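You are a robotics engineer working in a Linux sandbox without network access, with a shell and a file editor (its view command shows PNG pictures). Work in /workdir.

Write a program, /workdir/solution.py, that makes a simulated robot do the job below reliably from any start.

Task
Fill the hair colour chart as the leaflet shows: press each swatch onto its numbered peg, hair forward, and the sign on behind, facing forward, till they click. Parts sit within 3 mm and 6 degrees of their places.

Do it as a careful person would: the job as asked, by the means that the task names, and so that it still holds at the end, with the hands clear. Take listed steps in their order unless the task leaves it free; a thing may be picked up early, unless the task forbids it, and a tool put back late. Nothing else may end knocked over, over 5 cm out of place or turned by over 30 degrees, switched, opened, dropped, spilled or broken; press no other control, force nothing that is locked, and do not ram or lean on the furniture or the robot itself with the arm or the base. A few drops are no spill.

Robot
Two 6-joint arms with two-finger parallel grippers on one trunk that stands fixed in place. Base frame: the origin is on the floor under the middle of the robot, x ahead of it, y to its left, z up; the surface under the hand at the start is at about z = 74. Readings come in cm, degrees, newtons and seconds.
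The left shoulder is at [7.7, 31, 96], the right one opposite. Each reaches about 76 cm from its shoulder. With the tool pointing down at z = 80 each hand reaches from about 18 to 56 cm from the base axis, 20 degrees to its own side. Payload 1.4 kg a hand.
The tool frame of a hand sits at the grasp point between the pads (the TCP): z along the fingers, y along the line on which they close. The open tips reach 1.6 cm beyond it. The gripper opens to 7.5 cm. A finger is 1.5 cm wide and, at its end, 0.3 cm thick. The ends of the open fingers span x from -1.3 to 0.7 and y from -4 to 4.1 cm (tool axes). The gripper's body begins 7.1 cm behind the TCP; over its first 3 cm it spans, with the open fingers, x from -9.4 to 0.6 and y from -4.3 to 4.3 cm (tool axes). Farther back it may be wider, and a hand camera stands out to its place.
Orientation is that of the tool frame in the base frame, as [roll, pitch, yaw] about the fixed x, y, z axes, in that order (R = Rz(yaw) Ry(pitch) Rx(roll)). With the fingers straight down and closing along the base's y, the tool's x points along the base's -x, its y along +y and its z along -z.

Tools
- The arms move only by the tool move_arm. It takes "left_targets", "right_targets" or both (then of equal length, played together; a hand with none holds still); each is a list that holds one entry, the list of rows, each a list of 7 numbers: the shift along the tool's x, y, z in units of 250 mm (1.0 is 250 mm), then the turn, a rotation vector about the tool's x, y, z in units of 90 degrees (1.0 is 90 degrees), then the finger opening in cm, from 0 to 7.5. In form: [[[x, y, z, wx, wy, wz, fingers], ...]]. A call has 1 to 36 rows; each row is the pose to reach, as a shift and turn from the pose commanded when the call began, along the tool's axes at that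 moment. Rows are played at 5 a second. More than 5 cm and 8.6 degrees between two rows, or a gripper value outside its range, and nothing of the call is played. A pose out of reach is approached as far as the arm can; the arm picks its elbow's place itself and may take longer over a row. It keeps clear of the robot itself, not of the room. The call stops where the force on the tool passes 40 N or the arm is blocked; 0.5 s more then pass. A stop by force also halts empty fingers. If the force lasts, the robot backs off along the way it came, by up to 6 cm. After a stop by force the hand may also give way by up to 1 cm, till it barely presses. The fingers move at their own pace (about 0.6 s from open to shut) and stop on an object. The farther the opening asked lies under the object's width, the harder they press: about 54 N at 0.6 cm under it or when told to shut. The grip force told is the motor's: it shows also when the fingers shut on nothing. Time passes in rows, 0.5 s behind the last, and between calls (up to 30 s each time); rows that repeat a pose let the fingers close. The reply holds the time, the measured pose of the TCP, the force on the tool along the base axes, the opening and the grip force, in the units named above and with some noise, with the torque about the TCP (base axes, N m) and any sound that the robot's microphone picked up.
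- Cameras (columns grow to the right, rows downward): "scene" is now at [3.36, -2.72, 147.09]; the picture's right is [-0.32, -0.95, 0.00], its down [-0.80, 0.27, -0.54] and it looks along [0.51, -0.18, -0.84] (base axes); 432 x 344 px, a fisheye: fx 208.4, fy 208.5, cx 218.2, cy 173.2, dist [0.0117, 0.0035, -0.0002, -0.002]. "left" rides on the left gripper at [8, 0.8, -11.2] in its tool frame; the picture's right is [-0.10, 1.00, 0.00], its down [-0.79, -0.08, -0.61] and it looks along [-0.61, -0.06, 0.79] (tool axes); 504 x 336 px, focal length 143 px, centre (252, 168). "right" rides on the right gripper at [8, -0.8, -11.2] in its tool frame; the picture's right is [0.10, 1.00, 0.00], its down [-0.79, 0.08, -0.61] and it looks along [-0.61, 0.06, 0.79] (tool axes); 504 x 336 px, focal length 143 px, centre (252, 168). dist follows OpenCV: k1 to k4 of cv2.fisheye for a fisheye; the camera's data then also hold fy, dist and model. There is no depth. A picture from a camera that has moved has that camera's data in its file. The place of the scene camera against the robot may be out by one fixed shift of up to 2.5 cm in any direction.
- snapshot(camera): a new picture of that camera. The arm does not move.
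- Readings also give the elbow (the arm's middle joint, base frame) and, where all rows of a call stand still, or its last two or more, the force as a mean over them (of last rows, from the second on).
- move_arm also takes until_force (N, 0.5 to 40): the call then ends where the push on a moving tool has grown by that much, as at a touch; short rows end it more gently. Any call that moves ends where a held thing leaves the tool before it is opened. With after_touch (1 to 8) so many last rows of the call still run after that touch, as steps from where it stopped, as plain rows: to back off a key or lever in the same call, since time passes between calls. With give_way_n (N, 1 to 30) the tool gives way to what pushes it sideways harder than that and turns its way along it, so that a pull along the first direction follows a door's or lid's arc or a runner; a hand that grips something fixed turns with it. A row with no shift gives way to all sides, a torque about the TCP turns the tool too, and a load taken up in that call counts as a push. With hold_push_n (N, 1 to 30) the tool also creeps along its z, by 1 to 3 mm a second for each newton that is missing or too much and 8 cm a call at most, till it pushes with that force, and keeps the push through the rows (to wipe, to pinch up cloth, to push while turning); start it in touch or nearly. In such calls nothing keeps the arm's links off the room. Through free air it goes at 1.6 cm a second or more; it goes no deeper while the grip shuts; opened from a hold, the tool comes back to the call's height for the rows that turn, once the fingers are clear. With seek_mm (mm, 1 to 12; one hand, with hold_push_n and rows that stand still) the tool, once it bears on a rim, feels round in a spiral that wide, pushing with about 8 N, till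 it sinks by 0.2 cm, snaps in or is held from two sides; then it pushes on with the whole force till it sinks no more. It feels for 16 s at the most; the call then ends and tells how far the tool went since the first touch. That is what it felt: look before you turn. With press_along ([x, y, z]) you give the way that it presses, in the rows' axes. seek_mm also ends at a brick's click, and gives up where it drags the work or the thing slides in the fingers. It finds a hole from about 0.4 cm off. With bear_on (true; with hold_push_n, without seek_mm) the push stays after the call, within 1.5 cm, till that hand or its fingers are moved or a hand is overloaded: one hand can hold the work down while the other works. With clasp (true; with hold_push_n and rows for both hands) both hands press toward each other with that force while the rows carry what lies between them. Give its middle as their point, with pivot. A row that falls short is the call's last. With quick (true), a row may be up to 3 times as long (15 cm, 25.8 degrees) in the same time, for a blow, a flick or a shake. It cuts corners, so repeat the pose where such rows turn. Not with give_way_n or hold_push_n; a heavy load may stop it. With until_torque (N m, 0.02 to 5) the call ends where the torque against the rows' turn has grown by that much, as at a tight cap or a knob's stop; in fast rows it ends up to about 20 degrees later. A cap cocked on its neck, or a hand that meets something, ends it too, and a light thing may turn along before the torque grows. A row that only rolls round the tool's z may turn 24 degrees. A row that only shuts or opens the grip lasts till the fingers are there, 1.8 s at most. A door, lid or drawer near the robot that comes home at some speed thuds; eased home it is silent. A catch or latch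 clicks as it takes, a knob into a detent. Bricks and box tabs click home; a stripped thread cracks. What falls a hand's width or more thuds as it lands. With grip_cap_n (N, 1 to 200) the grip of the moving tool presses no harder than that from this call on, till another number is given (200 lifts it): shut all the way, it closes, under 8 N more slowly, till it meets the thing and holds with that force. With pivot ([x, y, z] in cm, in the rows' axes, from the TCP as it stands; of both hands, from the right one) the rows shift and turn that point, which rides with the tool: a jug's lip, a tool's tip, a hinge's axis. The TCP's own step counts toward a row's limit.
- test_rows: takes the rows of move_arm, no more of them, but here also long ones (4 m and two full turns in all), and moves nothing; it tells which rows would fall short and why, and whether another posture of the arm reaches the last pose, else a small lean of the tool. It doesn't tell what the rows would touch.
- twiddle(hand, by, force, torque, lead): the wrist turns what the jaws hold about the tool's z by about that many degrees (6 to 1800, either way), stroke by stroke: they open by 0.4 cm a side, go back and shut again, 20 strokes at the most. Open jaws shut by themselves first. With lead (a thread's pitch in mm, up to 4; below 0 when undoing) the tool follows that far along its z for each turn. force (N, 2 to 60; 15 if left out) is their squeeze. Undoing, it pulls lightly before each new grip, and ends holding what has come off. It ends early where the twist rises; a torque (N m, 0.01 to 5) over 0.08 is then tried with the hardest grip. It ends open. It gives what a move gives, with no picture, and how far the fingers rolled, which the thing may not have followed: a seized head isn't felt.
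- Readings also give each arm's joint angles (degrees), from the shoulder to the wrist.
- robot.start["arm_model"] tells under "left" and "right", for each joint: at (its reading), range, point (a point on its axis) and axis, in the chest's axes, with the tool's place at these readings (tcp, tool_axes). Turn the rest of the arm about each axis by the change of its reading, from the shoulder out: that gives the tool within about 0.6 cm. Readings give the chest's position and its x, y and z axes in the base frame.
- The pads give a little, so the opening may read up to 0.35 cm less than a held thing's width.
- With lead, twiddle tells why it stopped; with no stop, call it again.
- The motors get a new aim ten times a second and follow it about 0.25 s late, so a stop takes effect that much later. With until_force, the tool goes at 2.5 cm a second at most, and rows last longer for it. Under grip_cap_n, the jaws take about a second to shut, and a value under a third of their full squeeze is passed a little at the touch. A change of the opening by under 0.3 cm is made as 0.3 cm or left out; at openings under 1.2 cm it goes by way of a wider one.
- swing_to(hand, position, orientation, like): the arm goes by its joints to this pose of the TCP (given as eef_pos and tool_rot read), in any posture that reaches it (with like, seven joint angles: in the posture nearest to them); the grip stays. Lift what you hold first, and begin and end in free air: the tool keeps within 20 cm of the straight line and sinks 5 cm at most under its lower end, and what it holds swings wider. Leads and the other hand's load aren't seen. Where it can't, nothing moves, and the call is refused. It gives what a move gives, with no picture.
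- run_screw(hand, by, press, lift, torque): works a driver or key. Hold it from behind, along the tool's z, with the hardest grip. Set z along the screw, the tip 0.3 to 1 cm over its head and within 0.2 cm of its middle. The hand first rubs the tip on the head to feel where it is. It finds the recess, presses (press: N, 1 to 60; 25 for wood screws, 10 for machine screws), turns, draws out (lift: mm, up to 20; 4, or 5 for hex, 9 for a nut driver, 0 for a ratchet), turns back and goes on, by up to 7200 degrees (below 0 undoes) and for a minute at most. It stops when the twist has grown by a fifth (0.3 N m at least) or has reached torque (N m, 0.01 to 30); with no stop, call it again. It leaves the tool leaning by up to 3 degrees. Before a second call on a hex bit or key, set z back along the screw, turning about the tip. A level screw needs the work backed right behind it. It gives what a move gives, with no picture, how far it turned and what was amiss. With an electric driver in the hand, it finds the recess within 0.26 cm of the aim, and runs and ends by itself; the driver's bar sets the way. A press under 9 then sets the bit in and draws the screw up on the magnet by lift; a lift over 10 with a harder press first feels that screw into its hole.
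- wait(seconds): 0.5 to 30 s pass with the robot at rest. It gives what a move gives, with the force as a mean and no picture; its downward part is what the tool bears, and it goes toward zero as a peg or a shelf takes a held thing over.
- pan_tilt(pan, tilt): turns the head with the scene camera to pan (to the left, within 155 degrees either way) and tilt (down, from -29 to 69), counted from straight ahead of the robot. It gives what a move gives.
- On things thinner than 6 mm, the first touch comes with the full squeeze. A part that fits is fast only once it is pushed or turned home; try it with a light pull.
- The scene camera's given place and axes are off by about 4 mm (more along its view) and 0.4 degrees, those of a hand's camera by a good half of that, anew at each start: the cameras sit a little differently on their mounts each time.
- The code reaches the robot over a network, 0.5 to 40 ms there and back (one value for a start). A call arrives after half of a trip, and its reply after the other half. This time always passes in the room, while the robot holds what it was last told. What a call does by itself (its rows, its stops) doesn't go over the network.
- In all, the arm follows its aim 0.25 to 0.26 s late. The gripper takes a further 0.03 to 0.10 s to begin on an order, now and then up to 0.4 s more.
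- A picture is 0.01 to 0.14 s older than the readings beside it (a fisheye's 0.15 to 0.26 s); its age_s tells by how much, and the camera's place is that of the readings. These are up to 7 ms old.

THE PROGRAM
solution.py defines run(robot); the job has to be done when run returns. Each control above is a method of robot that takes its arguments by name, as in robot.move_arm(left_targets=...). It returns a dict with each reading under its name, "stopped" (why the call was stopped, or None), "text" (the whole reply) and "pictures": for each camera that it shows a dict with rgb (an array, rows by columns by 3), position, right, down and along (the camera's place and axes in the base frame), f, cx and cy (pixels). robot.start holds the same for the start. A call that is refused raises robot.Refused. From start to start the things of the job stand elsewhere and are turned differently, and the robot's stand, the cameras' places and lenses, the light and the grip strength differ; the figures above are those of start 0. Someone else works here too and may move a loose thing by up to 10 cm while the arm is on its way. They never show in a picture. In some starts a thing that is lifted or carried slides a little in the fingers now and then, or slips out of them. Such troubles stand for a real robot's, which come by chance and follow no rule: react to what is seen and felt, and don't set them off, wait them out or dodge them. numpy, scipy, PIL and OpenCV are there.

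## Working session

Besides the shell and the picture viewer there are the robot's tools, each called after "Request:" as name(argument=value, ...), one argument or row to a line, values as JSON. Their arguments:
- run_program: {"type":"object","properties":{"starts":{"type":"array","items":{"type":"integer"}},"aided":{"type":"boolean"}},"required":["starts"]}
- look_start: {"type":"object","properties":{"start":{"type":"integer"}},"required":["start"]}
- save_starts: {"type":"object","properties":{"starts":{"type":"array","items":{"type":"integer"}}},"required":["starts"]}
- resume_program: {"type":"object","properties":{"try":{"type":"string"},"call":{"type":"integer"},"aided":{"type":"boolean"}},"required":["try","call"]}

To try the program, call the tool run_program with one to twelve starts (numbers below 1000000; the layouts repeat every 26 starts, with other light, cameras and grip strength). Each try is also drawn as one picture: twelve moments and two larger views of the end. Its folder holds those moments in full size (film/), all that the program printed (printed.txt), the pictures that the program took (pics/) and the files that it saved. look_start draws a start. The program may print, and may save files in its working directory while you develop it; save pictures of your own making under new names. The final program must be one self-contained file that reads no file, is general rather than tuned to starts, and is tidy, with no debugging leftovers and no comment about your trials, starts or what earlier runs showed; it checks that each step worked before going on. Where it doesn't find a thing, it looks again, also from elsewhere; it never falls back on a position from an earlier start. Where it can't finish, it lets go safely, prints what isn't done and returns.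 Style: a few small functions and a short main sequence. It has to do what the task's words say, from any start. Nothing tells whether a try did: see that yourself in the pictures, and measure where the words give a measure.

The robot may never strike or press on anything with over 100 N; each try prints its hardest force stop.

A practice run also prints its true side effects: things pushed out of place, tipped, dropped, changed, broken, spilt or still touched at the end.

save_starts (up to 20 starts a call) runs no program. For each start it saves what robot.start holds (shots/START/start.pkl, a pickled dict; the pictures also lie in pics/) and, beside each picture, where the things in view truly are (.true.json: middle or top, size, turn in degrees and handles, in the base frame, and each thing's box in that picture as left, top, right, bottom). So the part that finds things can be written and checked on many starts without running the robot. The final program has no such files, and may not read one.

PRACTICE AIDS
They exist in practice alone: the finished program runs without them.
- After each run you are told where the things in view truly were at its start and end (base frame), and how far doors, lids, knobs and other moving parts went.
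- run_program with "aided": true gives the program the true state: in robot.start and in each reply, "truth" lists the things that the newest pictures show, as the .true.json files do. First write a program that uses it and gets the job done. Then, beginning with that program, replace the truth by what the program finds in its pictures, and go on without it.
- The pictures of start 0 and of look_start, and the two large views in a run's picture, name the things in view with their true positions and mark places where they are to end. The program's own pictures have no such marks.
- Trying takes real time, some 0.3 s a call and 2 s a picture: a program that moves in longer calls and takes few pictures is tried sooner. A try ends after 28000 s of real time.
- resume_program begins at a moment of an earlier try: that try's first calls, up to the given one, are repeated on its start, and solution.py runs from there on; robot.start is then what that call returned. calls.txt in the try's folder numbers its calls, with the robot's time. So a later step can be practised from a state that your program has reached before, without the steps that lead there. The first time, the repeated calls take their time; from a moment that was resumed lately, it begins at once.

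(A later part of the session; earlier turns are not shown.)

```bash
cd /workdir/dev; cat p6_*.py p8_*.py
```

```text
# ---------------------------------------------------------------- choosing grasps
# A grasp is the tool's pose in a part's frame. Tilting the hand about its closing line gives reach.
# For taking up only, it may also lean or be skewed: the part then turns into line with the pads.

DOWN = pose((0, 180, 0))
Grip = namedtuple("Grip", "along flip tilt lean skew side", defaults=(0, 0, 0))      # side: a fallen sign's upper one
SWATCH_GRIPS = [Grip(0, flip, tilt) for flip in (0, 180) for tilt in (-25, -15, -5, 5, 15, 25, 30, 35, 40)]
SIGN_GRIPS = [Grip(along, flip, tilt)
              for along in (-6, -2.5, 0, 2.5, 6) for flip in (0, 180) for tilt in (-20, 0, 15, 30)]
SWATCH_SLANTS = [(lean, skew) for lean in span(24, 8) for skew in span(20, 10)]
SIGN_SLANTS = [(lean, 0) for lean in span(60, 5) if abs(lean) not in (5, 10)]
OPENING = {False: 4.4, True: 2.6}       # on the way to a swatch, to the sign
WIDTH = {False: CLIP_SIZE[0], True: SIGN_PANEL[1]}
PINCH_HEIGHT = {False: 1.1, True: SIGN_HEIGHT - 1.5}
TRUNK_CLEARANCE = 19.5                  # the gripper stays this far ahead of the base
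STAGING_SPOTS = at(*grid(np.arange(27, 57, 3), span(42, 3), [TABLE_Z], np.arange(0, 360, 30)).T)
# A fallen swatch stood on the tip of its hair, leaning so that it comes down the right way up.
TOPPLING = {posture: at(0, HAIR_END, 0.9) @ pose((lean, 0, 0)) @ pose((0, roll, 0)) @ at(0, -HAIR_END, -0.9)
            for posture, lean, roll in ((ON_SIDE, 65, 90), (UPSIDE_DOWN, 70 + HAIR_DROOP, 180))}


def attitude(grip, yaw):
    return at(yaw=yaw + grip.skew) @ pose((grip.lean, 0, 0)) @ at(yaw=grip.flip) @ pose((0, -grip.tilt, 0)) @ DOWN


def hook(grip, tipped):
    """Tool pose and opening with the far pad over the top edge of the sign, which has tipped that far."""
    side, slant = np.sign(grip.lean), np.radians(abs(grip.lean) - tipped)
    overhang = min(1.8, 2.6 / (np.tan(slant) + 1e-6))
    opening = SIGN_PANEL[1] / np.cos(slant) + overhang * np.tan(slant) + 0.8
    heel = at(grip.along, -side * SIGN_FOOT[1] / 2) @ pose((side * tipped, 0, 0))
    edge = carry(heel, (0, side * (SIGN_FOOT[1] + SIGN_PANEL[1]) / 2, SIGN_HEIGHT))
    tips = edge + carry(pose((grip.lean, 0, 0)), (0, side * (0.15 - opening / 2), -overhang))
    return at(*tips) @ attitude(grip, 0) @ at(z=-1.6), opening


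def grasp(name, grip):
    """Tool pose and opening with which the hand arrives at a part."""
    if grip.side:
        depth = 0.8 + 0.6 * np.tan(np.radians(abs(grip.lean))) - 0.006 * abs(grip.tilt)
        foot = at(grip.along, grip.side * (SIGN_FOOT[1] / 2 - depth), SIGN_FOOT[2] / 2) @ pose((-90 * grip.side, 0, 0))
        return foot @ attitude(grip, 0) @ at(z=-1.6), SIGN_FOOT[2] + 1.8
    if name == SIGN and grip.lean:
        return hook(grip, 0)
    if name == SIGN:
        return at(grip.along, 0, SIGN_HEIGHT - 2.4) @ attitude(grip, 0) @ at(z=-1.6), OPENING[True]
    R = attitude(grip, 90)
    lowest = carry(R, grid((-0.55, 0.6), (-2, 2), [1.6]))[:, 2].min()
    x, y, _ = carry(R, (-0.1, 0, 1))
    return at(-x, -y, (0.2 if grip.lean else 0.45) - lowest) @ R, OPENING[False]


def gripper_points(opening):
    """Points on the fingers, the gripper's body and its camera, in the tool frame."""
    sections = (-0.55, 0.3, 1.6), (-1.7, 0.55, 0), (-2.8, 0.85, -1.5), (-4.3, 1.7, -3.5)
    fingers = [(x, side * (opening / 2 + y), z)
               for side in (-1, 1) for far, thick, z in sections for x in (far, 0.6) for y in (0, thick)]
    body = grid((-9.4, -4.4, 0.6), (-4.5, 0, 4.5), [-7.1]), grid([-9.4, 0.6], (-5.5, 5.5), [-10])
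    camera = grid([9.7], span(3, 1.5), [-9.9]), grid([6.3, 11], (-3, 3), [-12.5])
    return np.vstack([fingers, *body, *camera, grid([-4.4], (-4, 4), (-16, -21))])


def part_points(name):
    """Points all over a part's underside."""
    if name == SIGN:
        return grid(span(8.5, 1.06), (-1.1, 1.1), [0])
    return np.vstack([grid(span(1.3, 1.3), (-0.9, 0.9), [0]), hair_hull(name)[::2]])


def effort(arm, tools, opening, heights, spare=1.5):
    """A cost for each tool pose: it grows near joint limits and obstacles, and is infinite beyond."""
    margin = joint_margin(arm.joints_for(tools))
    costs, reached = np.full(margin.shape, np.inf), margin > spare
    points = carry(tools[reached], gripper_points(opening))
    room = np.minimum(clearance(heights, points), points[..., 0].min(-1) - TRUNK_CLEARANCE)
    tightness = 0.8 * np.clip(1 - margin[reached] / 12, 0, 1) + 2 * np.clip(0.15 - room, 0, 2)
    costs[reached] = np.where(room > -1.8, tightness, np.inf)
    return costs


def awkwardness(name, grip):
    slant = abs(grip.skew) / 25 + abs(grip.lean) / (30 if name == SIGN else 16)
    return 0.5 * ((grip.tilt - 5) / 35) ** 2 + 0.01 * grip.along ** 2 + slant


def seating_effort(arm, name, places, grasps, heights):
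    """Cost of pressing a part home with each grasp; the sign must be held between its pegs."""
    tools = places[..., None, :, :] @ grasps
    costs = sum(effort(arm, at(z=z) @ tools, WIDTH[name == SIGN] + 0.9, heights) for z in (0, 1.4)) / 2
    tilt, reach = np.degrees(np.arccos(-grasps[:, 2, 2])), np.linalg.norm((tools - arm.home)[..., :2, 3], axis=-1)
    weakness = 0.8 * (tilt / 40) ** 3 + 0.1 * np.clip(reach - 54, 0, None)
    return np.where(np.abs(carry(grasps, [(0, 0, 1.6)])[:, 0, 0]) < 3.2, costs + weakness, np.inf)


class Route:
    """The cheapest ways for one part to its place, if need be by way of free spots on the table.

    For a fallen swatch they end where it is turned over.
    """

    def __init__(self, arms, table, name, posture=UPRIGHT):
        self.arms, self.name, self.posture = arms, name, posture
        self.place, self.heights = table.place(name), table.heights(but=name)
        self.grips = SIGN_GRIPS if name == SIGN else SWATCH_GRIPS
        self.grasps = np.array([grasp(name, grip)[0] for grip in self.grips])
        taken = cv2.dilate(np.uint8((self.heights > TABLE_Z) | table.foreign), disk(3.5 if posture == UPRIGHT else 8))
        self.spots = STAGING_SPOTS[clearance(TABLE_Z + taken, carry(STAGING_SPOTS, part_points(name))) > -0.5]
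        self.unease = np.tile([awkwardness(name, grip) for grip in self.grips], len(arms))
        handling = np.hstack([self.handling_effort(arm, self.spots, self.grasps) for arm in arms])
        self.from_hand = last = np.hstack([self.last_effort(arm, self.grasps) for arm in arms])
        for _ in range(3):
            self.from_spot = 1.2 + (handling + self.unease + self.from_hand).min(1)
            self.from_hand = np.minimum(last, (handling + self.from_spot[:, None]).min(0, initial=np.inf))

    def handling_effort(self, arm, poses, grasps, spare=9):
        return effort(arm, poses[:, None] @ grasps, OPENING[self.name == SIGN], self.heights, spare)

    def toppling_effort(self, arm, grasps):
        """For each spot and grasp: the cost of standing the swatch on its hair so that it falls there."""
        landing = self.handling_effort(arm, self.spots, self.grasps).min(1) + 0.02 * np.abs(self.spots[:, 0, 3] - 38)
        return landing[:, None] + self.handling_effort(arm, self.spots @ TOPPLING[self.posture], grasps, spare=3)

    def last_effort(self, arm, grasps):
        if self.posture in TOPPLING:
            return self.toppling_effort(arm, grasps).min(0, initial=np.inf)
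        return seating_effort(arm, self.name, self.place, grasps, self.heights)

    def first_grasp(self, T):
        """The arm and grip with which to take the part from T."""
        slants, best = SIGN_SLANTS if self.name == SIGN else SWATCH_SLANTS, (np.inf, None, None)
        for (arm, grip), onward in zip(itertools.product(self.arms, self.grips), self.from_hand):
            if onward < best[0]:
                grips = [grip._replace(lean=lean, skew=skew) for lean, skew in slants]
                tools, openings = zip(*(grasp(self.name, grip) for grip in grips))
                costs = onward + effort(arm, T @ np.array(tools), min(openings), self.heights)
                costs += [awkwardness(self.name, slanted) for slanted in grips]
                best = min(best, (costs.min(), arm, grips[np.argmin(costs)]), key=lambda option: option[0])
        if best[1] is None:
            raise Setback(f"no grasp brings the {self.name} to its place")
        return best[1:]

    def next_spot(self, arm, must_rest=False):
        """Where to set down what the arm holds, or None if it can go straight to the route's end."""
        grasps = inv(arm.held)[None]
        way = np.linalg.norm(self.spots[:, :2, 3] - self.place[:2, 3], axis=1)
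        costs = self.handling_effort(arm, self.spots, grasps)[:, 0] + np.minimum(self.from_spot, 50) + 0.004 * way
        last = np.inf if must_rest else self.last_effort(arm, grasps)[0]
        if min(last, costs.min()) == np.inf:
            raise Setback(f"there is no room for the {self.name}")
        return None if last < costs.min() + 0.5 else self.spots[np.argmin(costs)]

    def toppling_spot(self, arm):
        return self.spots[np.argmin(self.toppling_effort(arm, inv(arm.held)[None]))]

    def meeting(self, giver):
        """Where one arm holds the fallen sign upright in the air, and the arm and grip that take it over."""
        poses = at(z=10) @ STAGING_SPOTS
        taking = np.hstack([self.handling_effort(arm, poses, self.grasps) + 50 * (arm is giver) for arm in self.arms])
        giving = self.handling_effort(giver, poses, inv(giver.held)[None], spare=3)
        crossing = 1 + SIDES[giver.side] * (poses @ inv(giver.held))[:, 1:2, 2]     # best pointing to the other side
        costs = giving + 2 * crossing + 0.03 * np.abs(poses[:, 1:2, 3]) + taking + 2 * self.unease + self.from_hand
        if costs.min() > 50:
            raise Setback("the hands cannot meet to right the sign")
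        spot, arm, grip = np.unravel_index(np.argmin(costs), (len(poses), len(self.arms), len(self.grips)))
        return poses[spot], self.arms[arm], self.grips[grip]


def fallen_sign_grasp(arms, table):
    """The arm and grip with which to take the fallen sign by its foot."""
    T, heights = table.parts[SIGN], table.heights(but=SIGN)
    side = np.sign(T[2, 1])
    grips = [grip._replace(along=along, lean=-side * lean, side=side)
             for grip in SWATCH_GRIPS for along, lean in grid(span(6, 2), np.arange(0, 41, 10))]
    tools, openings = zip(*(grasp(SIGN, grip) for grip in grips))
    unease = [awkwardness(SIGN, grip) + abs(grip.along) / 4 for grip in grips]
    costs = np.array([effort(arm, T @ np.array(tools), openings[0], heights) + unease for arm in arms])
    if costs.min() == np.inf:
        raise Setback("the fallen sign is out of reach")
    return arms[costs.argmin() // len(grips)], grips[costs.argmin() % len(grips)]


def near_edge(board):
    """The middle of the board's edge that faces the robot, with x pointing across the board; and its length."""
    facing = round(-yaw_of(board) / 90)
    depth, width = BOARD_SIZE[:2][::(-1) ** abs(facing)]
    return board @ at(yaw=90 * facing) @ at(-depth / 2, 0, -BOARD_SIZE[2]), width


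def pushing_holds(arm, board):
    """Ways (arm, tool pose, extra cost) to set shut fingers at this arm's end of the board's near edge."""
    (edge, width), side = near_edge(board), SIDES[arm.side]
    grips = [grip._replace(lean=lean) for grip in SWATCH_GRIPS for lean in (-12, 0, 12)]
    leaning_apart = [(tool, grip) for grip in grips if (tool := grasp(None, grip)[0])[1, 2] * side < -0.2]
    return [(arm, edge @ at(-0.5, side * (width / 2 - inset), -0.15) @ tool, inset + awkwardness(None, grip))
            for inset in (2, 5) for tool, grip in leaning_apart]


def best_hold(table, holds, shift, opening):
    """Of these holds on the board, the arm and tool pose that are best for shifting it."""
    heights = table.heights(board=False)
    costs = [extra + effort(arm, tool[None], opening, heights, spare=4)
             + effort(arm, at(*shift) @ tool[None], opening, 0 * heights, spare=4) for arm, tool, extra in holds]
    if np.min(costs) == np.inf:
        raise Setback("the board is out of reach")
    return holds[np.argmin(costs)][:2]


def board_shift(arms, table, names):
    """The least shift of the board that brings these parts' places well within reach and can be undone."""
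    shifts = grid(np.arange(0, -16, -1), span(8, 1))
    boards, bare = at(*shifts.T) @ table.board, np.full(table.foreign.shape, TABLE_Z)
    costs = 0.25 * np.linalg.norm(shifts, axis=1) + (1 + 3 * table.pulls) * shifts.any(1)
    sideways = shifts @ near_edge(table.board)[0][:2, 1]        # the part that pushing on that edge will not undo
    costs += np.clip(np.abs(sideways) - 2.5, 0, None)
    for arm in arms:
        tools = np.array([tool for _, tool, _ in pushing_holds(arm, at(-1.5) @ table.board)])
        too_near = effort(arm, at(*shifts.T)[:, None] @ tools, 0, bare, spare=4).min(1) == np.inf
        costs += 10 * (too_near & shifts.any(1) & (np.linalg.norm((boards - table.home)[:, :2, 3], axis=1) > 3.7))
    for name in names:
        grasps = np.array([grasp(name, grip)[0] for grip in (SIGN_GRIPS if name == SIGN else SWATCH_GRIPS)])
        efforts = np.hstack([seating_effort(arm, name, boards @ at(*PLACES[name]), grasps, bare) for arm in arms])
        costs += 4 * np.clip(efforts.min(1) - 0.5, 0, 10)
    loose = np.vstack([np.zeros(3)] + [carry(T, part_points(name))
                                       for name, T in table.parts.items() if table.postures[name] != STRANDED])
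    intrusion = (np.divide(BOARD_SIZE[:2], 2) + 0.3 - np.abs(carry(inv(boards), loose)[..., :2])).min(-1).max(-1)
    overhang = 20 - carry(boards, corners((0, 0, 0), BOARD_SIZE))[..., 0].min(-1)
    return shifts[np.argmin(costs + 2 * np.clip(intrusion, 0, 3) + 2 * np.clip(overhang, 0, None))]


# ---------------------------------------------------------------- the job

def look_over(robot, arms, table, needed=()):
    """Park the arms and map the table, from further head positions if something is missing."""
    park(arms, table)
    wanted = [name for name in PLACES if name not in table.filled + [arm.load for arm in arms]]
    for pan, tilt in HEAD_VIEWS:
        robot.pan_tilt(pan=pan, tilt=tilt)
        robot.wait(seconds=0.5)
        with contextlib.suppress(Setback):
            table.survey(robot.snapshot(camera="scene")["pictures"]["scene"], wanted)
            if all(name in table.parts for name in needed if name in wanted):
                return
    raise Setback(f"the head camera does not find {', '.join(needed) or 'the board'}")


def back_off(arms, table):
    """After a setback: open a hand that holds nothing loose, and lift it clear."""
    for arm in arms:
        with contextlib.suppress(Setback):
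            if arm.load and arm.clicks:
                leave_seated(arm, table)
            if not holds(arm):
                arm.load = None
            if not arm.parked:
                arm.set_grip(0 if arm.load else max(arm.opening + 1, 3))
                arm.rise(5)


def persist(robot, arms, table, step, tries):
    """Run a step until it reports that it is done, looking the table over after each setback."""
    for _ in range(tries):
        try:
            if table.stale:
                look_over(robot, arms, table)
            if step():
                return True
        except (Setback, robot.Refused) as setback:
            print(f"Looking again: {setback}")
            back_off(arms, table)
            table.stale = True
    return False


def get_ready(robot, arms, table):
    """Calibrate both arms; it only counts if the board stayed put meanwhile."""
    board = table.board
    for arm in arms:
        calibrate(arm, table)
        park([arm], table)
    look_over(robot, arms, table)
    return gap(board, table.board)[0] < 0.6


def fetch(robot, arms, table, name):
    if name not in table.parts:
        look_over(robot, arms, table, [name])
    shift = board_shift(arms, table, [part for part in PLACES if part not in table.filled])
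    if shift.any() and table.pulls < 3:
        table.pulls += 1
        pull_board(arms, table, shift)
    else:
        posture = table.postures[name]
        if name == SIGN and posture != UPRIGHT:
            arm, grip = fallen_sign_grasp(arms, table)
        else:
            arm, grip = Route(arms, table, name, posture).first_grasp(table.parts[name])
        park([other for other in arms if other is not arm], table)
        if pick(arm, table, name, grip):
            arm.rise(3.5)


def deliver(arm, arms, table):
    if arm.load == SIGN and arm.posture != UPRIGHT:
        return hand_over(arm, table, *Route(arms, table, SIGN).meeting(arm))
    route = Route(arms, table, arm.load, arm.posture)
    spot = route.next_spot(arm, must_rest=not arm.trusted)
    if spot is not None:
        set_down(arm, table, spot)
    elif arm.posture in TOPPLING:
        topple(arm, table, route.toppling_spot(arm))
    else:
        seat(arm, table)


def advance(robot, arms, table, name):
    """Bring a part one move nearer to its place; tells whether it now sits there."""
    if name not in table.filled:
        holder = next((arm for arm in arms if arm.load), None)
        deliver(holder, arms, table) if holder else fetch(robot, arms, table, name)
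    return name in table.filled


def tidy_up(arms, table):
    """Set down what is still held and put the board back; tells whether all that is done."""
    for arm in arms:
        if arm.load == SIGN and arm.posture != UPRIGHT:
            set_down(arm, table, arm.source)
        elif arm.load:
            set_down(arm, table, Route(arms, table, arm.load).next_spot(arm, must_rest=True))
    astray = gap(table.board, table.home)[0] > 4.3
    if astray:
        push_board_back(arms, table)
    return not astray


def run(robot):
    arms, table = [Arm(robot, side) for side in SIDES], Table()
    if persist(robot, arms, table, lambda: get_ready(robot, arms, table), 4):
        for name in PLACES:
            if not persist(robot, arms, table, lambda: advance(robot, arms, table, name), 30):
                break
    tidy = persist(robot, arms, table, lambda: tidy_up(arms, table), 6)
    with contextlib.suppress(Setback, robot.Refused):
        park(arms, table)
    undone = [name for name in PLACES if name not in table.filled] + ["putting the board back"] * (not tidy)
    undone += ["a part that was heard to come loose"] * any(arm.pops for arm in arms)
    print(f"Not done: {', '.join(undone)}" if undone else "The chart is complete.")
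```

```bash
cd /workdir/dev; cat p7_*.py
```

```text
# ---------------------------------------------------------------- moving about and looking

def travel(arm, table, T, opening=None):
    """Go to T by the joints, drawing the hand up and back wherever it would come near something."""
    heights = cv2.dilate(table.heights(but=arm.load), disk(3))
    load = np.zeros((1, 3))
    if arm.load:
        load = np.vstack([carry(arm.held, part_points(arm.load)), *part_hulls(arm.load, arm.held)])
    points = np.vstack([gripper_points(max(arm.opening, opening or 0)), load])
    goal = arm.joints_for(arm.within_reach(T))
    easing = np.sin(np.linspace(0, np.pi / 2, 2 + int(np.abs(goal - arm.q).max() / 4))[1:])
    tools = np.array([arm.true_pose(arm.q + (goal - arm.q) * part) for part in easing])
    inward = (arm.home - tools)[:, :3, 3] * (1, 1, 0)
    retreat = 0.4 * inward / np.linalg.norm(inward, axis=1, keepdims=True) + (0, 0, 0.8)
    options = pose(shift=retreat[:, None] * np.arange(25)[:, None]) @ tools[:, None]
    ends = carry(np.array([arm.tool, tools[-1]]), load)
    from_ends = np.linalg.norm((carry(tools, load)[:, None] - ends)[..., :2], axis=-1)
    room = 1.5 + np.minimum(from_ends.max(2).min(1), 4.5) * bool(arm.load)      # a load may droop in the fingers
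    needed = np.argmax(np.minimum(clearance(heights, carry(options, points)), room[:, None]), axis=1)
    index = np.arange(len(tools))
    lifts = (needed - np.maximum(2 * np.abs(index - index[:, None]) - 2, 0)).max(1)
    arm.glide([np.clip(arm.joints_for(T), JOINT_LOW - 1, JOINT_HIGH + 1) for T in options[index, lifts]], opening)


def park(arms, table):
    for arm in arms:
        if not arm.parked:
            side = SIDES[arm.side]
            travel(arm, table, at(24, 48 * side, 96, 45 * side) @ DOWN)
            arm.rest()
            arm.parked = True


def see_board(arm, table, view):
    """The board's pose as this view shows it; the table's entry follows."""
    seated = [name for name in table.filled if name != SIGN]
    load = part_hulls(arm.load, arm.tool @ arm.held) if arm.load else []
    view = view.without(table.hulls([arm.load, *seated]) + load)
    edges, poses = board_edges(view.eye(table.board), table.filled), around(table.board, 0.9, 2, 3)
    start = poses[np.argmax(view.edge_scores(poses, edges, 1.5))]
    fit = view.fit(table.board, edges, (0.4, 0.4, 2, 0.5, 0.5, 0.25), start, (4, 3, 2, 1.5))
    if fit.share < 0.6 or fit.count < 30:
        raise Setback("the board is not where it was")
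    table.board = levelled(fit.pose, BOARD_Z)
    return fit.pose


def along_table(T, spread):
    """A fit's spread, given along the table's axes, in the frame T."""
    return np.sqrt(np.square(np.reshape(spread, (2, 3))) @ np.square(T[:3, :3])).ravel()


def fit_part(view, name, T, posture):
    edges = part_edges(name, view.eye(T), posture)
    poses = around(T, 2.5, 8, 8) if name == SIGN else around(T, 1.5, 24, 6)
    start = poses[np.argmax(view.edge_scores(poses, edges, 1.2))]
    return view.fit(T, edges, along_table(T, (0.5, 0.5, 10, 1, 1, 0.15)), start)


def shows_socket(view, T):
    """Whether the clip's upper face bears the dark slot instead of a number."""
    points = grid(span(1, 0.1), span(0.6, 0.1), [CLIP_SIZE[2]])
    slot = (np.abs(points[:, :2]) < (0.75, 0.35)).all(1)
    return np.corrcoef(sample(view.grey, view.project(T, drooped(points))), slot)[0, 1] < -0.72


def find_swatch(view, table, name):
    """Posture and pose of a loose swatch: its colours tell roughly where it is, its clip's edges exactly."""
    T, near = table.parts[name], copy.copy(view)
    near.hidden = view.hidden | 1 - view.covered([carry(T, corners((0, 0, 0), (22, 22, 0)))], 15)
    colours, view = Colours(near, table), view.without(table.hulls(but=table.parts))
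    T, score = colours.refine(name, T, ((3, 30, 6), (0.5, 6, 3)))
    fits = [fit_part(view, name, T, posture) for posture in (UPRIGHT, ON_SIDE, UPSIDE_DOWN)]
    if table.postures[name] != STRANDED:
        if fits[UPSIDE_DOWN].share > 0.65 and shows_socket(view, fits[UPSIDE_DOWN].pose):
            return UPSIDE_DOWN, fits[UPSIDE_DOWN].pose
        if score > 0.1 and fits[ON_SIDE].share > max(fits[UPRIGHT].share + 0.1, 0.8):
            return ON_SIDE, fits[ON_SIDE].pose
        if score > 0.1 and fits[UPRIGHT].share > 0.65:
            if colours.hair_name(name, T) != name:
                raise Setback(f"another swatch lies where the {name} was")
            return UPRIGHT, fits[UPRIGHT].pose
    # By its colour a clip does not stand out from the white board, so it may be at the hair's other end.
    reverse = colours.refine(name, T @ at(y=-7.4, yaw=180), ((1.5, 24, 4),))[0]
    ends = [(fit, T) for fit in fits]
    ends += [(fit_part(view, name, reverse, posture), reverse) for posture in (UPRIGHT, ON_SIDE)]
    fit, T = max(ends, key=lambda end: end[0].count - 15 * sum(gap(end[1], miss)[0] < 2.5 for miss in table.misses))
    if fit.count < 17 and score < 0.1:
        raise Setback(f"the {name} is not where it was")
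    return STRANDED, T if fit.count < 17 else fit.pose


def find_sign(view, table):
    guesses = table.parts[SIGN] @ inv(SIGN_POSTURES[table.postures[SIGN]]) @ SIGN_POSTURES
    fits = [fit_part(view, SIGN, T, posture) for posture, T in enumerate(guesses)]
    posture = int(np.argmax(np.add([fit.share for fit in fits], (0.1, 0, 0))))
    if fits[posture].share < 0.65:
        raise Setback("the sign is not where it was")
    return posture, fits[posture].pose


def find_part(view, table, name):
    """Search the hand camera's view for a loose part near where it was last seen; the table's entries follow."""
    table.postures[name], table.parts[name] = find_sign(view, table) if name == SIGN else find_swatch(view, table, name)
    return table.parts[name]


def check_part(view, name, T, posture):
    """A closer look at a part just found; in the hand's shadow the earlier pose may be the better one."""
    fit = view.fit(T, part_edges(name, view.eye(T), posture), along_table(T, (0.3, 0.3, 2, 0.2, 0.2, 0.1)))
    if fit.share < 0.45:
        raise Setback(f"the {name} has been moved")
    return fit.pose if fit.share > 0.8 else T


def holds(arm):
    """Whether the fingers stand as far apart as the part in them is wide."""
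    if arm.posture == STRANDED:
        return 1.2 < arm.opening < 3.1
    if arm.load == SIGN and arm.posture != UPRIGHT:
        return 1.4 < arm.opening < 2.4
    return abs(arm.opening - (CLIP_SIZE[2] if arm.posture == ON_SIDE else WIDTH[arm.load == SIGN])) < 0.35


def has_slid(arm, view):
    """Whether the held clip shows elsewhere than it did when the fingers closed."""
    clip = carry(arm.tool @ arm.held, corners((0, 0, 0.1), (1.9, 1.6, 1.6)))
    x, y, width, height = cv2.boundingRect(view.covered([clip]))
    then, now = (np.log(v.grey + 15) - cv2.GaussianBlur(np.log(v.grey + 15), (0, 0), 2) for v in (arm.as_taken, view))
    match = cv2.matchTemplate(now[y - 14:y + height + 14, x:x + width], then[y:y + height, x:x + width],
                              cv2.TM_CCOEFF_NORMED)
    return max(match.max(), 0.35) > match[12:17].max() + 0.1


def see_load(arm, view):
    """Check that the part is still in the hand; it is no longer trusted once it has slid."""
    if not holds(arm):
        raise Setback(f"the {arm.load} is not in the hand")
    if arm.load == SIGN:
        T = arm.tool @ arm.held
        firm, loose = (view.fit(T, part_edges(SIGN, view.eye(T)), spread, reaches=(5, 4, 3, 2, 1.5))
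                       for spread in ((0.3, 1, 0.3, 0.3, 0.05, 0.03), (0.3, 5, 0.3, 0.5, 0.05, 0.5)))
        turned = gap(T, loose.pose)[1]
        fit = loose if turned > 2.5 else firm
        slid = fit.share < 0.6 or turned > 8
        arm.held = arm.held if slid else inv(arm.tool) @ fit.pose
    else:
        slid = has_slid(arm, view)
    if slid and arm.slides < 2:        # shadows can feign a slide, so not for ever
        arm.trusted, arm.slides = False, arm.slides + 1


def calibration_poses(arm, table, count):
    """Joint positions, as unlike each other as can be, from which the hand camera sees the board."""
    low, high = (28, -10, 81, -130, -12, -15), (62, 40, 87, 130, 12, 40)
    x, y, z, yaw, lean, tilt = np.random.default_rng(0).uniform(low, high, (6000, 6)).T
    tools = at(x, y * SIDES[arm.side], z, yaw) @ pose(np.c_[lean, -tilt, 0 * x]) @ DOWN
    right, down, depth = carry(inv(tools @ arm.mount), [table.board[:3, 3]])[:, 0].T
    good = (depth > 13) & (depth < 28) & (np.abs(right) < 0.9 * depth) & (np.abs(down / depth + 0.35) < 0.35)
    good &= effort(arm, tools, 7.5, cv2.dilate(table.heights(), disk(10)) + 2, spare=4) < 0.6
    q = arm.joints_for(tools[good])
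    chosen = [q[0]]
    while len(chosen) < count:
        distances = np.linalg.norm((q - np.array(chosen)[:, None]) * (1.5, 1, 0.7, 1, 1, 0.6), axis=2)
        chosen.append(q[np.argmax(distances.min(0))])
    return chosen


def calibrate(arm, table):
    """Learn where the hand truly is by looking at the board from many postures."""
    todo, sightings, misfits = calibration_poses(arm, table, 10), [], []
    fingers_found, board = False, table.board
    while todo:
        travel(arm, table, arm.true_pose(todo.pop(np.argmin([np.abs(q - arm.q).max() for q in todo]))), 7.5)
        fingers_found = fingers_found or arm.find_fingers()
        view, spread = arm.look(), (5, 5, 5, 4, 4, 3)
        edges = board_edges(view.eye(board), table.filled)
        poses = view.camera @ pose(grid(span(10, 1), span(10, 1), span(6, 3))) @ inv(view.camera) @ board
        fit = view.fit(board, edges, spread, poses[np.argmax(view.edge_scores(poses, edges[::3], 2))], (8, 6, 4, 3, 2))
        fit = view.fit(fit.pose, board_edges(view.eye(fit.pose), table.filled), spread)
        if fingers_found and fit.share > 0.75 and fit.count > 150:
            sightings.append((arm.q, arm.lag, board @ inv(fit.pose) @ arm.tool))
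            misfits = arm.calibrate(sightings)
    if len(misfits) < 6 or np.sort(misfits)[-2] > 0.35:
        raise Setback(f"the {arm.side} arm's views of the board do not agree")


# ---------------------------------------------------------------- handling the parts

def in_line(held):
    """A part's pose in the tool frame once the pads have turned and centred it."""
    across = np.argmax(np.abs(held[1, :3]))
    axis = held[:3, across]
    turn, centre = np.cross(axis, (0, np.sign(axis[1]), 0)), carry(held, (0, 0, PINCH_HEIGHT[across == 1]))
    sine = np.linalg.norm(turn) + 1e-9
    return pose(turn / sine * np.degrees(np.arcsin(sine)), centre * (1, 0, 1)) @ at(*-centre) @ held


def tip_into_hand(arm, T, grip):
    """Draw the far sign's top towards the robot till it lies along the fingers; returns its new pose."""
    for tipped in np.linspace(0, abs(grip.lean), 5)[1:]:
        tool, opening = hook(grip, tipped)
        arm.straight(T @ tool, opening)
    arm.straight(T @ tool @ at(z=0.6))
    return T @ tool @ at(z=0.6) @ inv(grasp(SIGN, grip._replace(lean=0))[0])


def approach(arm, table, name, T, tool):
    """Lower the open fingers round a part, looking once more on the way; returns the part's pose."""
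    posture = table.postures[name]
    arm.straight(arm.within_reach(at(z=3.5) @ T @ tool))
    if posture == STRANDED:     # the fingers stay above the pegs, and may come to rest on other swatches
        T = at(z=0.25) @ T
    else:
        T = check_part(arm.look(), name, T, posture)
    arm.settle(arm.within_reach(at(z=1.7 if name != SIGN and posture == UPRIGHT else 2.8) @ T @ tool), 0.25)
    if arm.settle(T @ tool, 0.25, 2 if posture == STRANDED else 4) > 0.55 and posture != STRANDED:
        raise Setback(f"the fingers do not get to the {name}")
    return T


def pick(arm, table, name, grip):
    """Close the fingers on a part; tells False if the closer look shows that it needs another grasp."""
    (tool, opening), posture = grasp(name, grip), table.postures[name]
    planned = table.parts[name]
    travel(arm, table, at(z=7) @ planned @ tool, opening)
    T = find_part(arm.look(), table, name)
    turned = gap(planned, T)[1] > (8 if grip.lean or grip.skew else 45)
    if turned or table.postures[name] != posture or joint_margin(arm.joints_for(T @ tool)) < -2:
        return False
    T = approach(arm, table, name, T, tool)
    if name == SIGN and posture == UPRIGHT and grip.lean:
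        T = tip_into_hand(arm, T, grip)
    if name != SIGN and grip.lean:      # the lower finger has to stay on the table, or the upper one misses the clip
        arm.glide([arm.joints_to(at(z=-0.035 * abs(grip.lean)) @ T @ tool)] * 2, 3.6, 0)
        arm.play([arm.aim] * 3, 0)
    arm.set_grip(0)
    arm.load, arm.held, arm.source, arm.posture, arm.clicks = name, in_line(inv(arm.tool) @ T), T, posture, 0
    if name != SIGN and not holds(arm):
        arm.posture = STRANDED
    if not holds(arm):
        table.misses.append(T)
        raise Setback(f"the fingers missed the {name}")
    arm.as_taken, arm.trusted = arm.look(), not grip.lean and arm.posture != STRANDED
    return True


def let_go(arm):
    is_sign, arm.load = arm.load == SIGN, None
    arm.set_grip(arm.opening + 1.1)
    arm.rise(4.5 if is_sign else 3.5)


def topple(arm, table, spot):
    """Stand a fallen swatch on its hair, a little past upright, and let it tip over."""
    tool = spot @ TOPPLING[arm.posture] @ inv(arm.held)
    travel(arm, table, at(z=3) @ tool)
    arm.settle(tool, 0.3, 2)
    table.parts.pop(arm.load, None)
    arm.load = None
    arm.set_grip(7.5)
    arm.rise(6)


def hand_over(giver, table, T, taker, grip):
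    """Hold the fallen sign upright in the air and take its panel with the other hand."""
    travel(giver, table, T @ inv(giver.held))
    giver.settle(T @ inv(giver.held), 0.3, 2)
    if not holds(giver):
        raise Setback("the sign is not in the hand")
    table.parts[SIGN], table.postures[SIGN] = giver.tool @ giver.held, UPRIGHT
    if not pick(taker, table, SIGN, grip):
        raise Setback("the sign has turned in the hand")
    giver.load = None
    giver.set_grip(SIGN_FOOT[2] + 1.5)
    giver.straight(giver.tool @ at(z=-4))
    taker.rise(3.5)
    park([giver], table)


def set_down(arm, table, spot):
    name, tool = arm.load, spot @ inv(arm.held)
    travel(arm, table, at(z=3.5) @ tool)
    arm.straight(at(z=1) @ tool)
    arm.glide([arm.joints_to(at(z=z) @ tool) for z in (0.7, 0.4, 0.15, -0.1)])
    if arm.posture == STRANDED:
        table.parts.pop(name, None)
    else:
        table.parts[name], table.postures[name] = levelled(arm.tool @ arm.held, TABLE_Z), arm.posture
    let_go(arm)


def see_place(arm, table):
    view = arm.look()
    see_load(arm, view)
    return see_board(arm, table, view) @ at(*PLACES[arm.load])


def height_over(arm, place):
    return (inv(place) @ arm.tool @ arm.held)[2, 3]


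def drop_onto_peg(arm, place):
    """Lower the part, circling lightly if it bears on the peg; tells whether it went down over it."""
    def path(points):
        return [arm.joints_to(place @ at(*point) @ inv(arm.held)) for point in points]

    arm.glide(path([(0, 0, z) for z in (1.2, 0.9, 0.5, 0.1)]))
    for radius in (0.5, 0.8):
        if height_over(arm, place) > 0.3 and not arm.clicks:
            turn = np.linspace(0, 8 * np.pi, 34)
            reach = radius * np.sin(turn / 8)
            arm.glide(path(np.c_[reach * np.cos(turn), reach * np.sin(turn), 0 * turn + 0.2]))
    _, ahead, height = (inv(place) @ arm.tool @ arm.held)[:3, 3]
    return height < PEG_TOP - 0.3 and abs(ahead) < 0.45      # farther off, it has gone down beside the peg


def pressing_force(q, newtons, slack):
    """A downward force, slanted just enough that the soft arm's aim need not lead it too far."""
    give, down = jacobian(q) @ yielding(q), np.array([0, 0, -newtons])
    forces = down + np.outer(np.linspace(0, 1, 21), [*np.linalg.lstsq(give[:, :2], -give @ down, rcond=None)[0], 0])
    leads, allowed = np.linalg.norm(forces @ give.T, axis=1), slack + 0.25 * np.linalg.norm(forces, axis=1)
    return forces[np.argmin(np.maximum(leads, allowed))]


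def press(arm, place):
    """Push harder and harder until the part clicks, and again with more slant if the arm is stopped."""
    q = arm.joints_for(at(z=-height_over(arm, place)) @ arm.tool)
    for slack in (5.5, 3):
        with contextlib.suppress(Setback):
            for newtons in (7, 13, 18, 22, 26, 29, 32):
                if not arm.clicks:
                    arm.glide([q], lead=yielding(q) @ pressing_force(q, newtons, slack))
            break
    arm.play([arm.q])


def seat(arm, table):
    """Bring the part over its peg and press it on; one that does not click has to be grasped anew."""
    travel(arm, table, at(z=3.5) @ table.place(arm.load) @ inv(arm.held))
    place = see_place(arm, table)
    for nudge in (0, 0, 0.2, -0.2):
        if arm.trusted:
            arm.trusted = arm.settle(place @ at(0, nudge, 1.6) @ inv(arm.held), 0.2) < 1.2
            place = see_place(arm, table)
        if not arm.trusted:
            break
        if drop_onto_peg(arm, place @ at(0, nudge)) or arm.clicks:
            press(arm, place)
            break
        arm.rise(1.2)
    arm.trusted = False
    leave_seated(arm, table) if arm.clicks else arm.rise(1.2)


def leave_seated(arm, table):
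    table.filled.append(arm.load)
    table.parts.pop(arm.load, None)
    arm.slides = 0
    let_go(arm)


# ---------------------------------------------------------------- sliding the board

def keep_low(arm, T):
    """A finger creeps up the edge that it pushes: draw it back and down to T before it slips over."""
    if (arm.tool - T)[2, 3] > 0.35:
        arm.glide([arm.joints_for(T)])
    if (arm.tool - T)[2, 3] > 0.55:
        raise Setback("the fingers have come onto the board")


def slide_board(arms, table, way, length, lift):
    """Move the tools along the table with just the force that the board needs, easing its weight."""
    starts, table.stale = [arm.tool for arm in arms], True
    newtons, done = 4.0, np.zeros(len(arms))
    with contextlib.suppress(Setback):
        while done.mean() < length - 0.4 and newtons < 18 and not any(arm.pops for arm in arms):
            before = done
            for arm, start, own in zip(arms, starts, before):
                keep_low(arm, at(*way * (own - 0.8)) @ start)
                q = arm.joints_for(at(*way * min(before.mean() + 1.5, length)) @ start)
                arm.glide([q], lead=yielding(q) @ np.r_[way, lift] * (newtons + before.mean() - own))
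            done = np.array([(arm.tool - start)[:2, 3] @ way for arm, start in zip(arms, starts)])
            newtons += 1.0 * (done.mean() < before.mean() + 0.5)
    for arm in arms:
        arm.play([arm.q])
    table.board = at(*way * done.mean()) @ table.board


def pull_board(arms, table, shift):
    """Draw the board nearer by a free peg that lies ahead of its middle."""
    way = shift / np.linalg.norm(shift)
    free = [PLACES[name] for name in SWATCHES if name not in table.filled] + [*SIGN_PEGS]
    pegs = [table.board @ at(*peg) @ at(z=-0.3) for peg in free]
    leads = np.array([(peg - table.board)[:2, 3] for peg in pegs])
    swerving = 0.4 * np.abs(leads @ (way[1], -way[0])) - 0.1 * leads @ way
    holds = [(arm, peg @ grasp(None, grip)[0], cost + awkwardness(None, grip))
             for arm in arms for peg, cost in zip(pegs, swerving) for grip in SWATCH_GRIPS]
    arm, tool = best_hold(table, holds, shift + way, 3)
    park([other for other in arms if other is not arm], table)
    travel(arm, table, at(z=4) @ tool, 3)
    hold = inv(table.board) @ tool
    tool = see_board(arm, table, arm.look()) @ hold
    arm.settle(at(z=1.2) @ tool, 0.2)
    arm.settle(tool, 0.15, 2)
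    arm.set_grip(0)
    if abs(arm.opening - PEG_SIZE[0]) > 0.3:
        raise Setback("the fingers missed the peg")
    slide_board([arm], table, way, np.linalg.norm(shift) + 1, 0.4)
    arm.set_grip(3)
    arm.rise(4)


def push_board_back(arms, table):
    """Push the board to where it stood, with a hand at each end of its near edge: one alone is too weak."""
    way = near_edge(table.board)[0][:2, 0]
    length = (table.home - table.board)[:2, 3] @ way + 1.8
    if length < 3:
        raise Setback("the board has gone sideways")
    for arm, hold in [best_hold(table, pushing_holds(arm, table.board), length * way, 0) for arm in arms]:
        tool = at(*-1.2 * way) @ hold
        travel(arm, table, at(z=4) @ tool, 0)
        arm.straight(at(z=2) @ tool)
        if arm.settle(tool, 0.2, 2) > 0.8:
            raise Setback("the fingers do not get to the board's edge")
    slide_board(arms, table, way, length, 0)
    for arm in arms:
        arm.straight(at(*-way, 4) @ arm.tool)
```

```bash
cd /workdir/dev; cat vw.py hook.py lg.py; ls ../runs/039_start217; head -60 ../runs/039_start217/trace.txt; cat ../runs/039_start217/printed.txt | head
```

```text
"""dev: load views of a run"""
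from lay import *
import pickle,os
exec(''.join(open('/workdir/dev/'+f).read() for f in('p3_arm.py','p4_survey.py','p5_table.py','p6_plan.py','p7_skills.py')))
from PIL import Image
np.set_printoptions(precision=2, suppress=True, linewidth=190)
def views(run):
    V=pickle.load(open(f'/workdir/runs/{run}/views.pkl','rb'))
    files=sorted((f for f in os.listdir(f'/workdir/runs/{run}/pics') if f.endswith('.json') and 'scene' not in f and 'true' not in f and int(f.split('_')[0])>0),key=lambda f:int(f.split('_')[0]))
    for d,f in zip(V,files): d['run']=run; d['k']=int(f.split('_')[0]); assert d['side'] in f
    return V
def pic(run,n,side):
    b=f"/workdir/runs/{run}/pics/{n:03d}_{side}"; p=json.load(open(b+'.json')); p['rgb']=np.array(Image.open(b+'.png').convert('RGB')); return p
def load(d,masked=True):
    v=View(pic(d['run'],d['k'],d['side']),d['camera'])
    return v.without([carry(d['tool'],h) for h in gripper_hulls(d['opening'])]) if masked else v
def tthing(d,name): return [t for t in d['truth'] if name in t['name']][0]
def tpose(d,name):
    t=tthing(d,name); return at(*t['centre'],t['yaw'])@(at(0,0,.3) if name=='board' else at(0,0,-3.4) if name=='sign' else at(0,2.82,-.9))
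def crop(v,T,edges,half=40,k=4,text='',centre=(0,0,.9),gain=1.):
    c=np.round(v.project(T,[centre])[0]).astype(int); im=cv2.getRectSubPix(np.clip(v.rgb*gain,0,255).astype(np.uint8),(2*half+1,)*2,tuple(map(float,c))); im=cv2.resize(im,None,fx=k,fy=k,interpolation=cv2.INTER_CUBIC)
    for T2,E,col in edges:
        px=v.project(T2,E[:,:3])
        for p,s in zip(px,v.shows(px)): cv2.circle(im,tuple(map(int,(p-c+half+.5)*k)),1,col if s else (0,0,255),-1)
    im=np.ascontiguousarray(im[::-1,::-1,::-1]); cv2.putText(im,text,(2,12),0,.4,(0,255,255)); return im
def sheet(ims,cols):
    ims=ims+[ims[0]*0]*(-len(ims)%cols); cv2.imwrite('/tmp/a.png',np.vstack([np.hstack(ims[i:i+cols]) for i in range(0,len(ims),cols)]))


# ---- dev only
import pickle, time, traceback, os, sys
np.set_printoptions(precision=2, suppress=True, linewidth=190)
LOG = []; VIEWS = []; RB = [None]; TR = open('trace.txt', 'w', buffering=1)
def tr(*a): print(RB[0].n, *a, file=TR)
class Logged:
    def __init__(s, robot): s.robot = robot; s.start = robot.start; s.Refused = robot.Refused; s.truth = robot.start.get('truth'); s.n = 0
    def __getattr__(s, name):
        def call(**kw):
            r = getattr(s.robot, name)(**kw); s.n += 1
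            if r.get('truth'): s.truth = list({**{t['name']: t for t in s.truth or []}, **{t['name']: t for t in r['truth']}}.values())
            LOG.append((name, kw, {k: v for k, v in r.items() if k not in ('pictures', 'truth')}))
            if r.get('heard') or r.get('stopped'): tr('   HEARD', r.get('heard'), r.get('stopped'))
            return r
        return call
def thing(robot, name):
    return [t for t in robot.truth if name in t['name']][0]
def true_of(robot, name):
    t = thing(robot, name); T = at(*t['centre'], t['yaw'])
    return T @ (at(0, 0, .3) if name == 'board' else at(0, 0, -3.4) if name == 'sign' else at(0, 2.82, -.9))
def truly(name, rel=None):
    R = RB[0]
    try: T = true_of(R, name); B = true_of(R, 'board') @ at(*PLACES[name]) if rel else np.eye(4); return f"true{to_vector(inv(B) @ T)[[3, 4, 5, 2]]} tilt {thing(R, name)['tilt']}"
    except Exception: return ''
_look = Arm.look
def look(self, masked=True):
    v = _look(self, masked); f = sys._getframe(1); fn = f.f_code.co_name
    if fn == 'wrapped': fn = '?'
    VIEWS.append(dict(n=RB[0].n, side=self.side, camera=v.camera, tool=self.tool, opening=self.opening, load=self.load, held=self.held, by=fn, name=f.f_locals.get('name'), truth=RB[0].truth, q=self.q, trusted=self.trusted,
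                      board=TB[0].board if TB else None, parts=dict(TB[0].parts) if TB else {}, filled=list(TB[0].filled) if TB else []))
    return v
Arm.look = look
TB = []; _ti = Table.__init__
def ti(self): _ti(self); TB.append(self)
Table.__init__ = ti
FITS = []; _fit = View.fit
def fit(self, *a, **k): f = _fit(self, *a, **k); FITS.append(f); return f
View.fit = fit
def last(): return f'share {FITS[-1].share:.2f}/{FITS[-1].count}'
def wrap(name, before=None, after=None):
    f = globals().get(name)
    def wrapped(*a, **k):
        s = before(*a, **k) if before else None
        try: r = f(*a, **k)
        except Setback as e:
            if not hasattr(e, 'seen'): e.seen = 1; tr('  SETBACK in', name, e, last() if FITS else '')
            raise
        if after: after(r, s, *a, **k)
        return r
    if f: globals()[name] = wrapped
def rel(arm, place): return to_vector(inv(place) @ arm.tool @ arm.held)
wrap('calibrate', None, lambda r, s, arm, t: tr('calib', arm.side, arm.error))
wrap('look_over', None, lambda r, s, robot, arms, t, *a: tr('survey', t.board[:2, 3], round(yaw_of(t.board)), 'missing', [n for n in PLACES if n not in t.parts and n not in t.filled], 'tilted', [(x['name'][:6], x['centre'], x['tilt']) for x in robot.truth or [] if x.get('tilt', 0) > 4], 'off',
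     [n for n in t.parts if robot.truth and any(n in x['name'] for x in robot.truth) and not np.less(gap(inv(t.board) @ t.parts[n], inv(true_of(robot, 'board')) @ true_of(robot, n)), (1.2, 15)).all()]))
wrap('pick', lambda arm, t, n, g: tr('PICK', n, arm.side, tuple(map(int, g))), lambda r, s, arm, t, n, g: tr(' held', arm.opening, to_vector(grasp(n, g._replace(lean=0, skew=0))[0] @ arm.held)) if arm.load else tr(' not taken'))
wrap('find_part', lambda arm, t, n: t.parts[n], lambda r, s, arm, t, n: tr(' part', [f'{x.share:.2f}/{x.count}' for x in FITS[-3:]], to_vector(inv(s) @ t.parts[n])[2:], 'POSTURE%d' % t.postures[n] if t.postures[n] else '', truly(n) if t.postures[n] else ''))
wrap('check_part', None, lambda r, s, arm, n, T, p: tr(' part2', last(), to_vector(inv(T) @ r)[2:]))
wrap('see_load', lambda arm, *a, **k: arm.held, lambda r, s, arm, *a, **k: tr(' load', last(), to_vector(inv(s) @ arm.held), arm.opening, '' if arm.trusted else 'SLID'))
wrap('see_place', None, lambda r, s, arm, *a, **k: tr(' place', last(), rel(arm, r), truly(arm.load, 1)))
wrap('drop_onto_peg', lambda *a: RB[0].n, lambda r, s, arm, place, *a: tr(' DROP', r, 'calls', RB[0].n - s, rel(arm, place)))
wrap('press', lambda *a: RB[0].n, lambda r, s, arm, place, *a: tr(' PRESS', arm.clicks, 'calls', RB[0].n - s, rel(arm, place)))
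wrap('topple', lambda arm, t, T: tr('ROLL', arm.load, arm.posture, T[:3, 3], round(yaw_of(T)), arm.joints_for(T @ TOPPLING[arm.posture] @ inv(arm.held)).round()))
wrap('hand_over', lambda arm, t, T, other, g: tr('ROLL handover', T[:3, 3], round(yaw_of(T)), arm.joints_for(T @ inv(arm.held)).round(), other.joints_for(T @ grasp(SIGN, g)[0]).round()))
wrap('seat', lambda arm, t: tr('SEAT', arm.load))
wrap('set_down', lambda arm, t, spot: tr('STAGE', arm.load, spot[:2, 3], round(yaw_of(spot))))
for _n in ('pull_board', 'push_board_back'): wrap(_n, lambda arms, t, *a: tr('BOARD pulled', (t.board - t.home)[:2, 3].round(1), round(yaw_of(inv(t.home) @ t.board)), *a))
_mt = cv2.matchTemplate
def mt(*a):
    r = _mt(*a); tr('  match', round(float(r[12:17].max()), 2), 'best', round(float(r.max()), 2), int(r.argmax()) - 14); return r
cv2.matchTemplate = mt
wrap('advance'); wrap('get_ready')
_run = run
def run(robot):
    RB[0] = Logged(robot)
    try: _run(RB[0])
    finally: pickle.dump(LOG, open('log.pkl', 'wb')); pickle.dump(VIEWS, open('views.pkl', 'wb'))
_print = print
def print(*a, **k):
    if 'file' in k or not str(a[0]).startswith('Looking'): _print(*a, **k)
    else: tr('!!', *a)
import pickle,sys,numpy as np
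np.set_printoptions(precision=1, suppress=True, linewidth=190)
L=pickle.load(open(f'/workdir/runs/{sys.argv[1]}/log.pkl','rb'))
for i in range(int(sys.argv[2])-1,int(sys.argv[3])):
    n,kw,r=L[i]
    if n!='move_arm': print(i+1,n); continue
    k=list(kw)[0]; s=k.split('_')[0]; rows=np.array(kw[k][0]); f=lambda v:' '.join(f'{x:.1f}' for x in v)
    print(i+1,s[0],len(rows),f(rows[-1,:6]*[25,25,25,90,90,90]),'| q',f(np.delete(r[s+'_joint angles'],2)),'| p',f(r[s+'_eef_pos']),'| F',f(r[s+'_force']),r[s+'_width'],r.get('heard') or '',(r['stopped'] or '')[17:])
calls.txt
film
film.png
log.pkl
pics
printed.txt
solution.py
trace.txt
views.pkl
7 survey [41.53 -5.16] -10 missing [] tilted [] off []
39   SETBACK in calibrate the left arm's views of the board do not agree share 0.83/421
39 !! Looking again: the left arm's views of the board do not agree
46 survey [41.53 -5.16] -10 missing [] tilted [] off []
78   SETBACK in calibrate the left arm's views of the board do not agree share 0.70/341
78 !! Looking again: the left arm's views of the board do not agree
85 survey [41.53 -5.16] -10 missing [] tilted [] off []
117   SETBACK in calibrate the left arm's views of the board do not agree share 0.76/369
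117 !! Looking again: the left arm's views of the board do not agree
125 survey [41.53 -5.16] -10 missing [] tilted [] off []
157   SETBACK in calibrate the left arm's views of the board do not agree share 0.75/363
157 !! Looking again: the left arm's views of the board do not agree
164 survey [41.53 -5.16] -10 missing [] tilted [] off []
Not done: black, chestnut, copper, golden, platinum, slate grey, cherry red, rose pink, violet, ink blue, teal, moss green, sign
```

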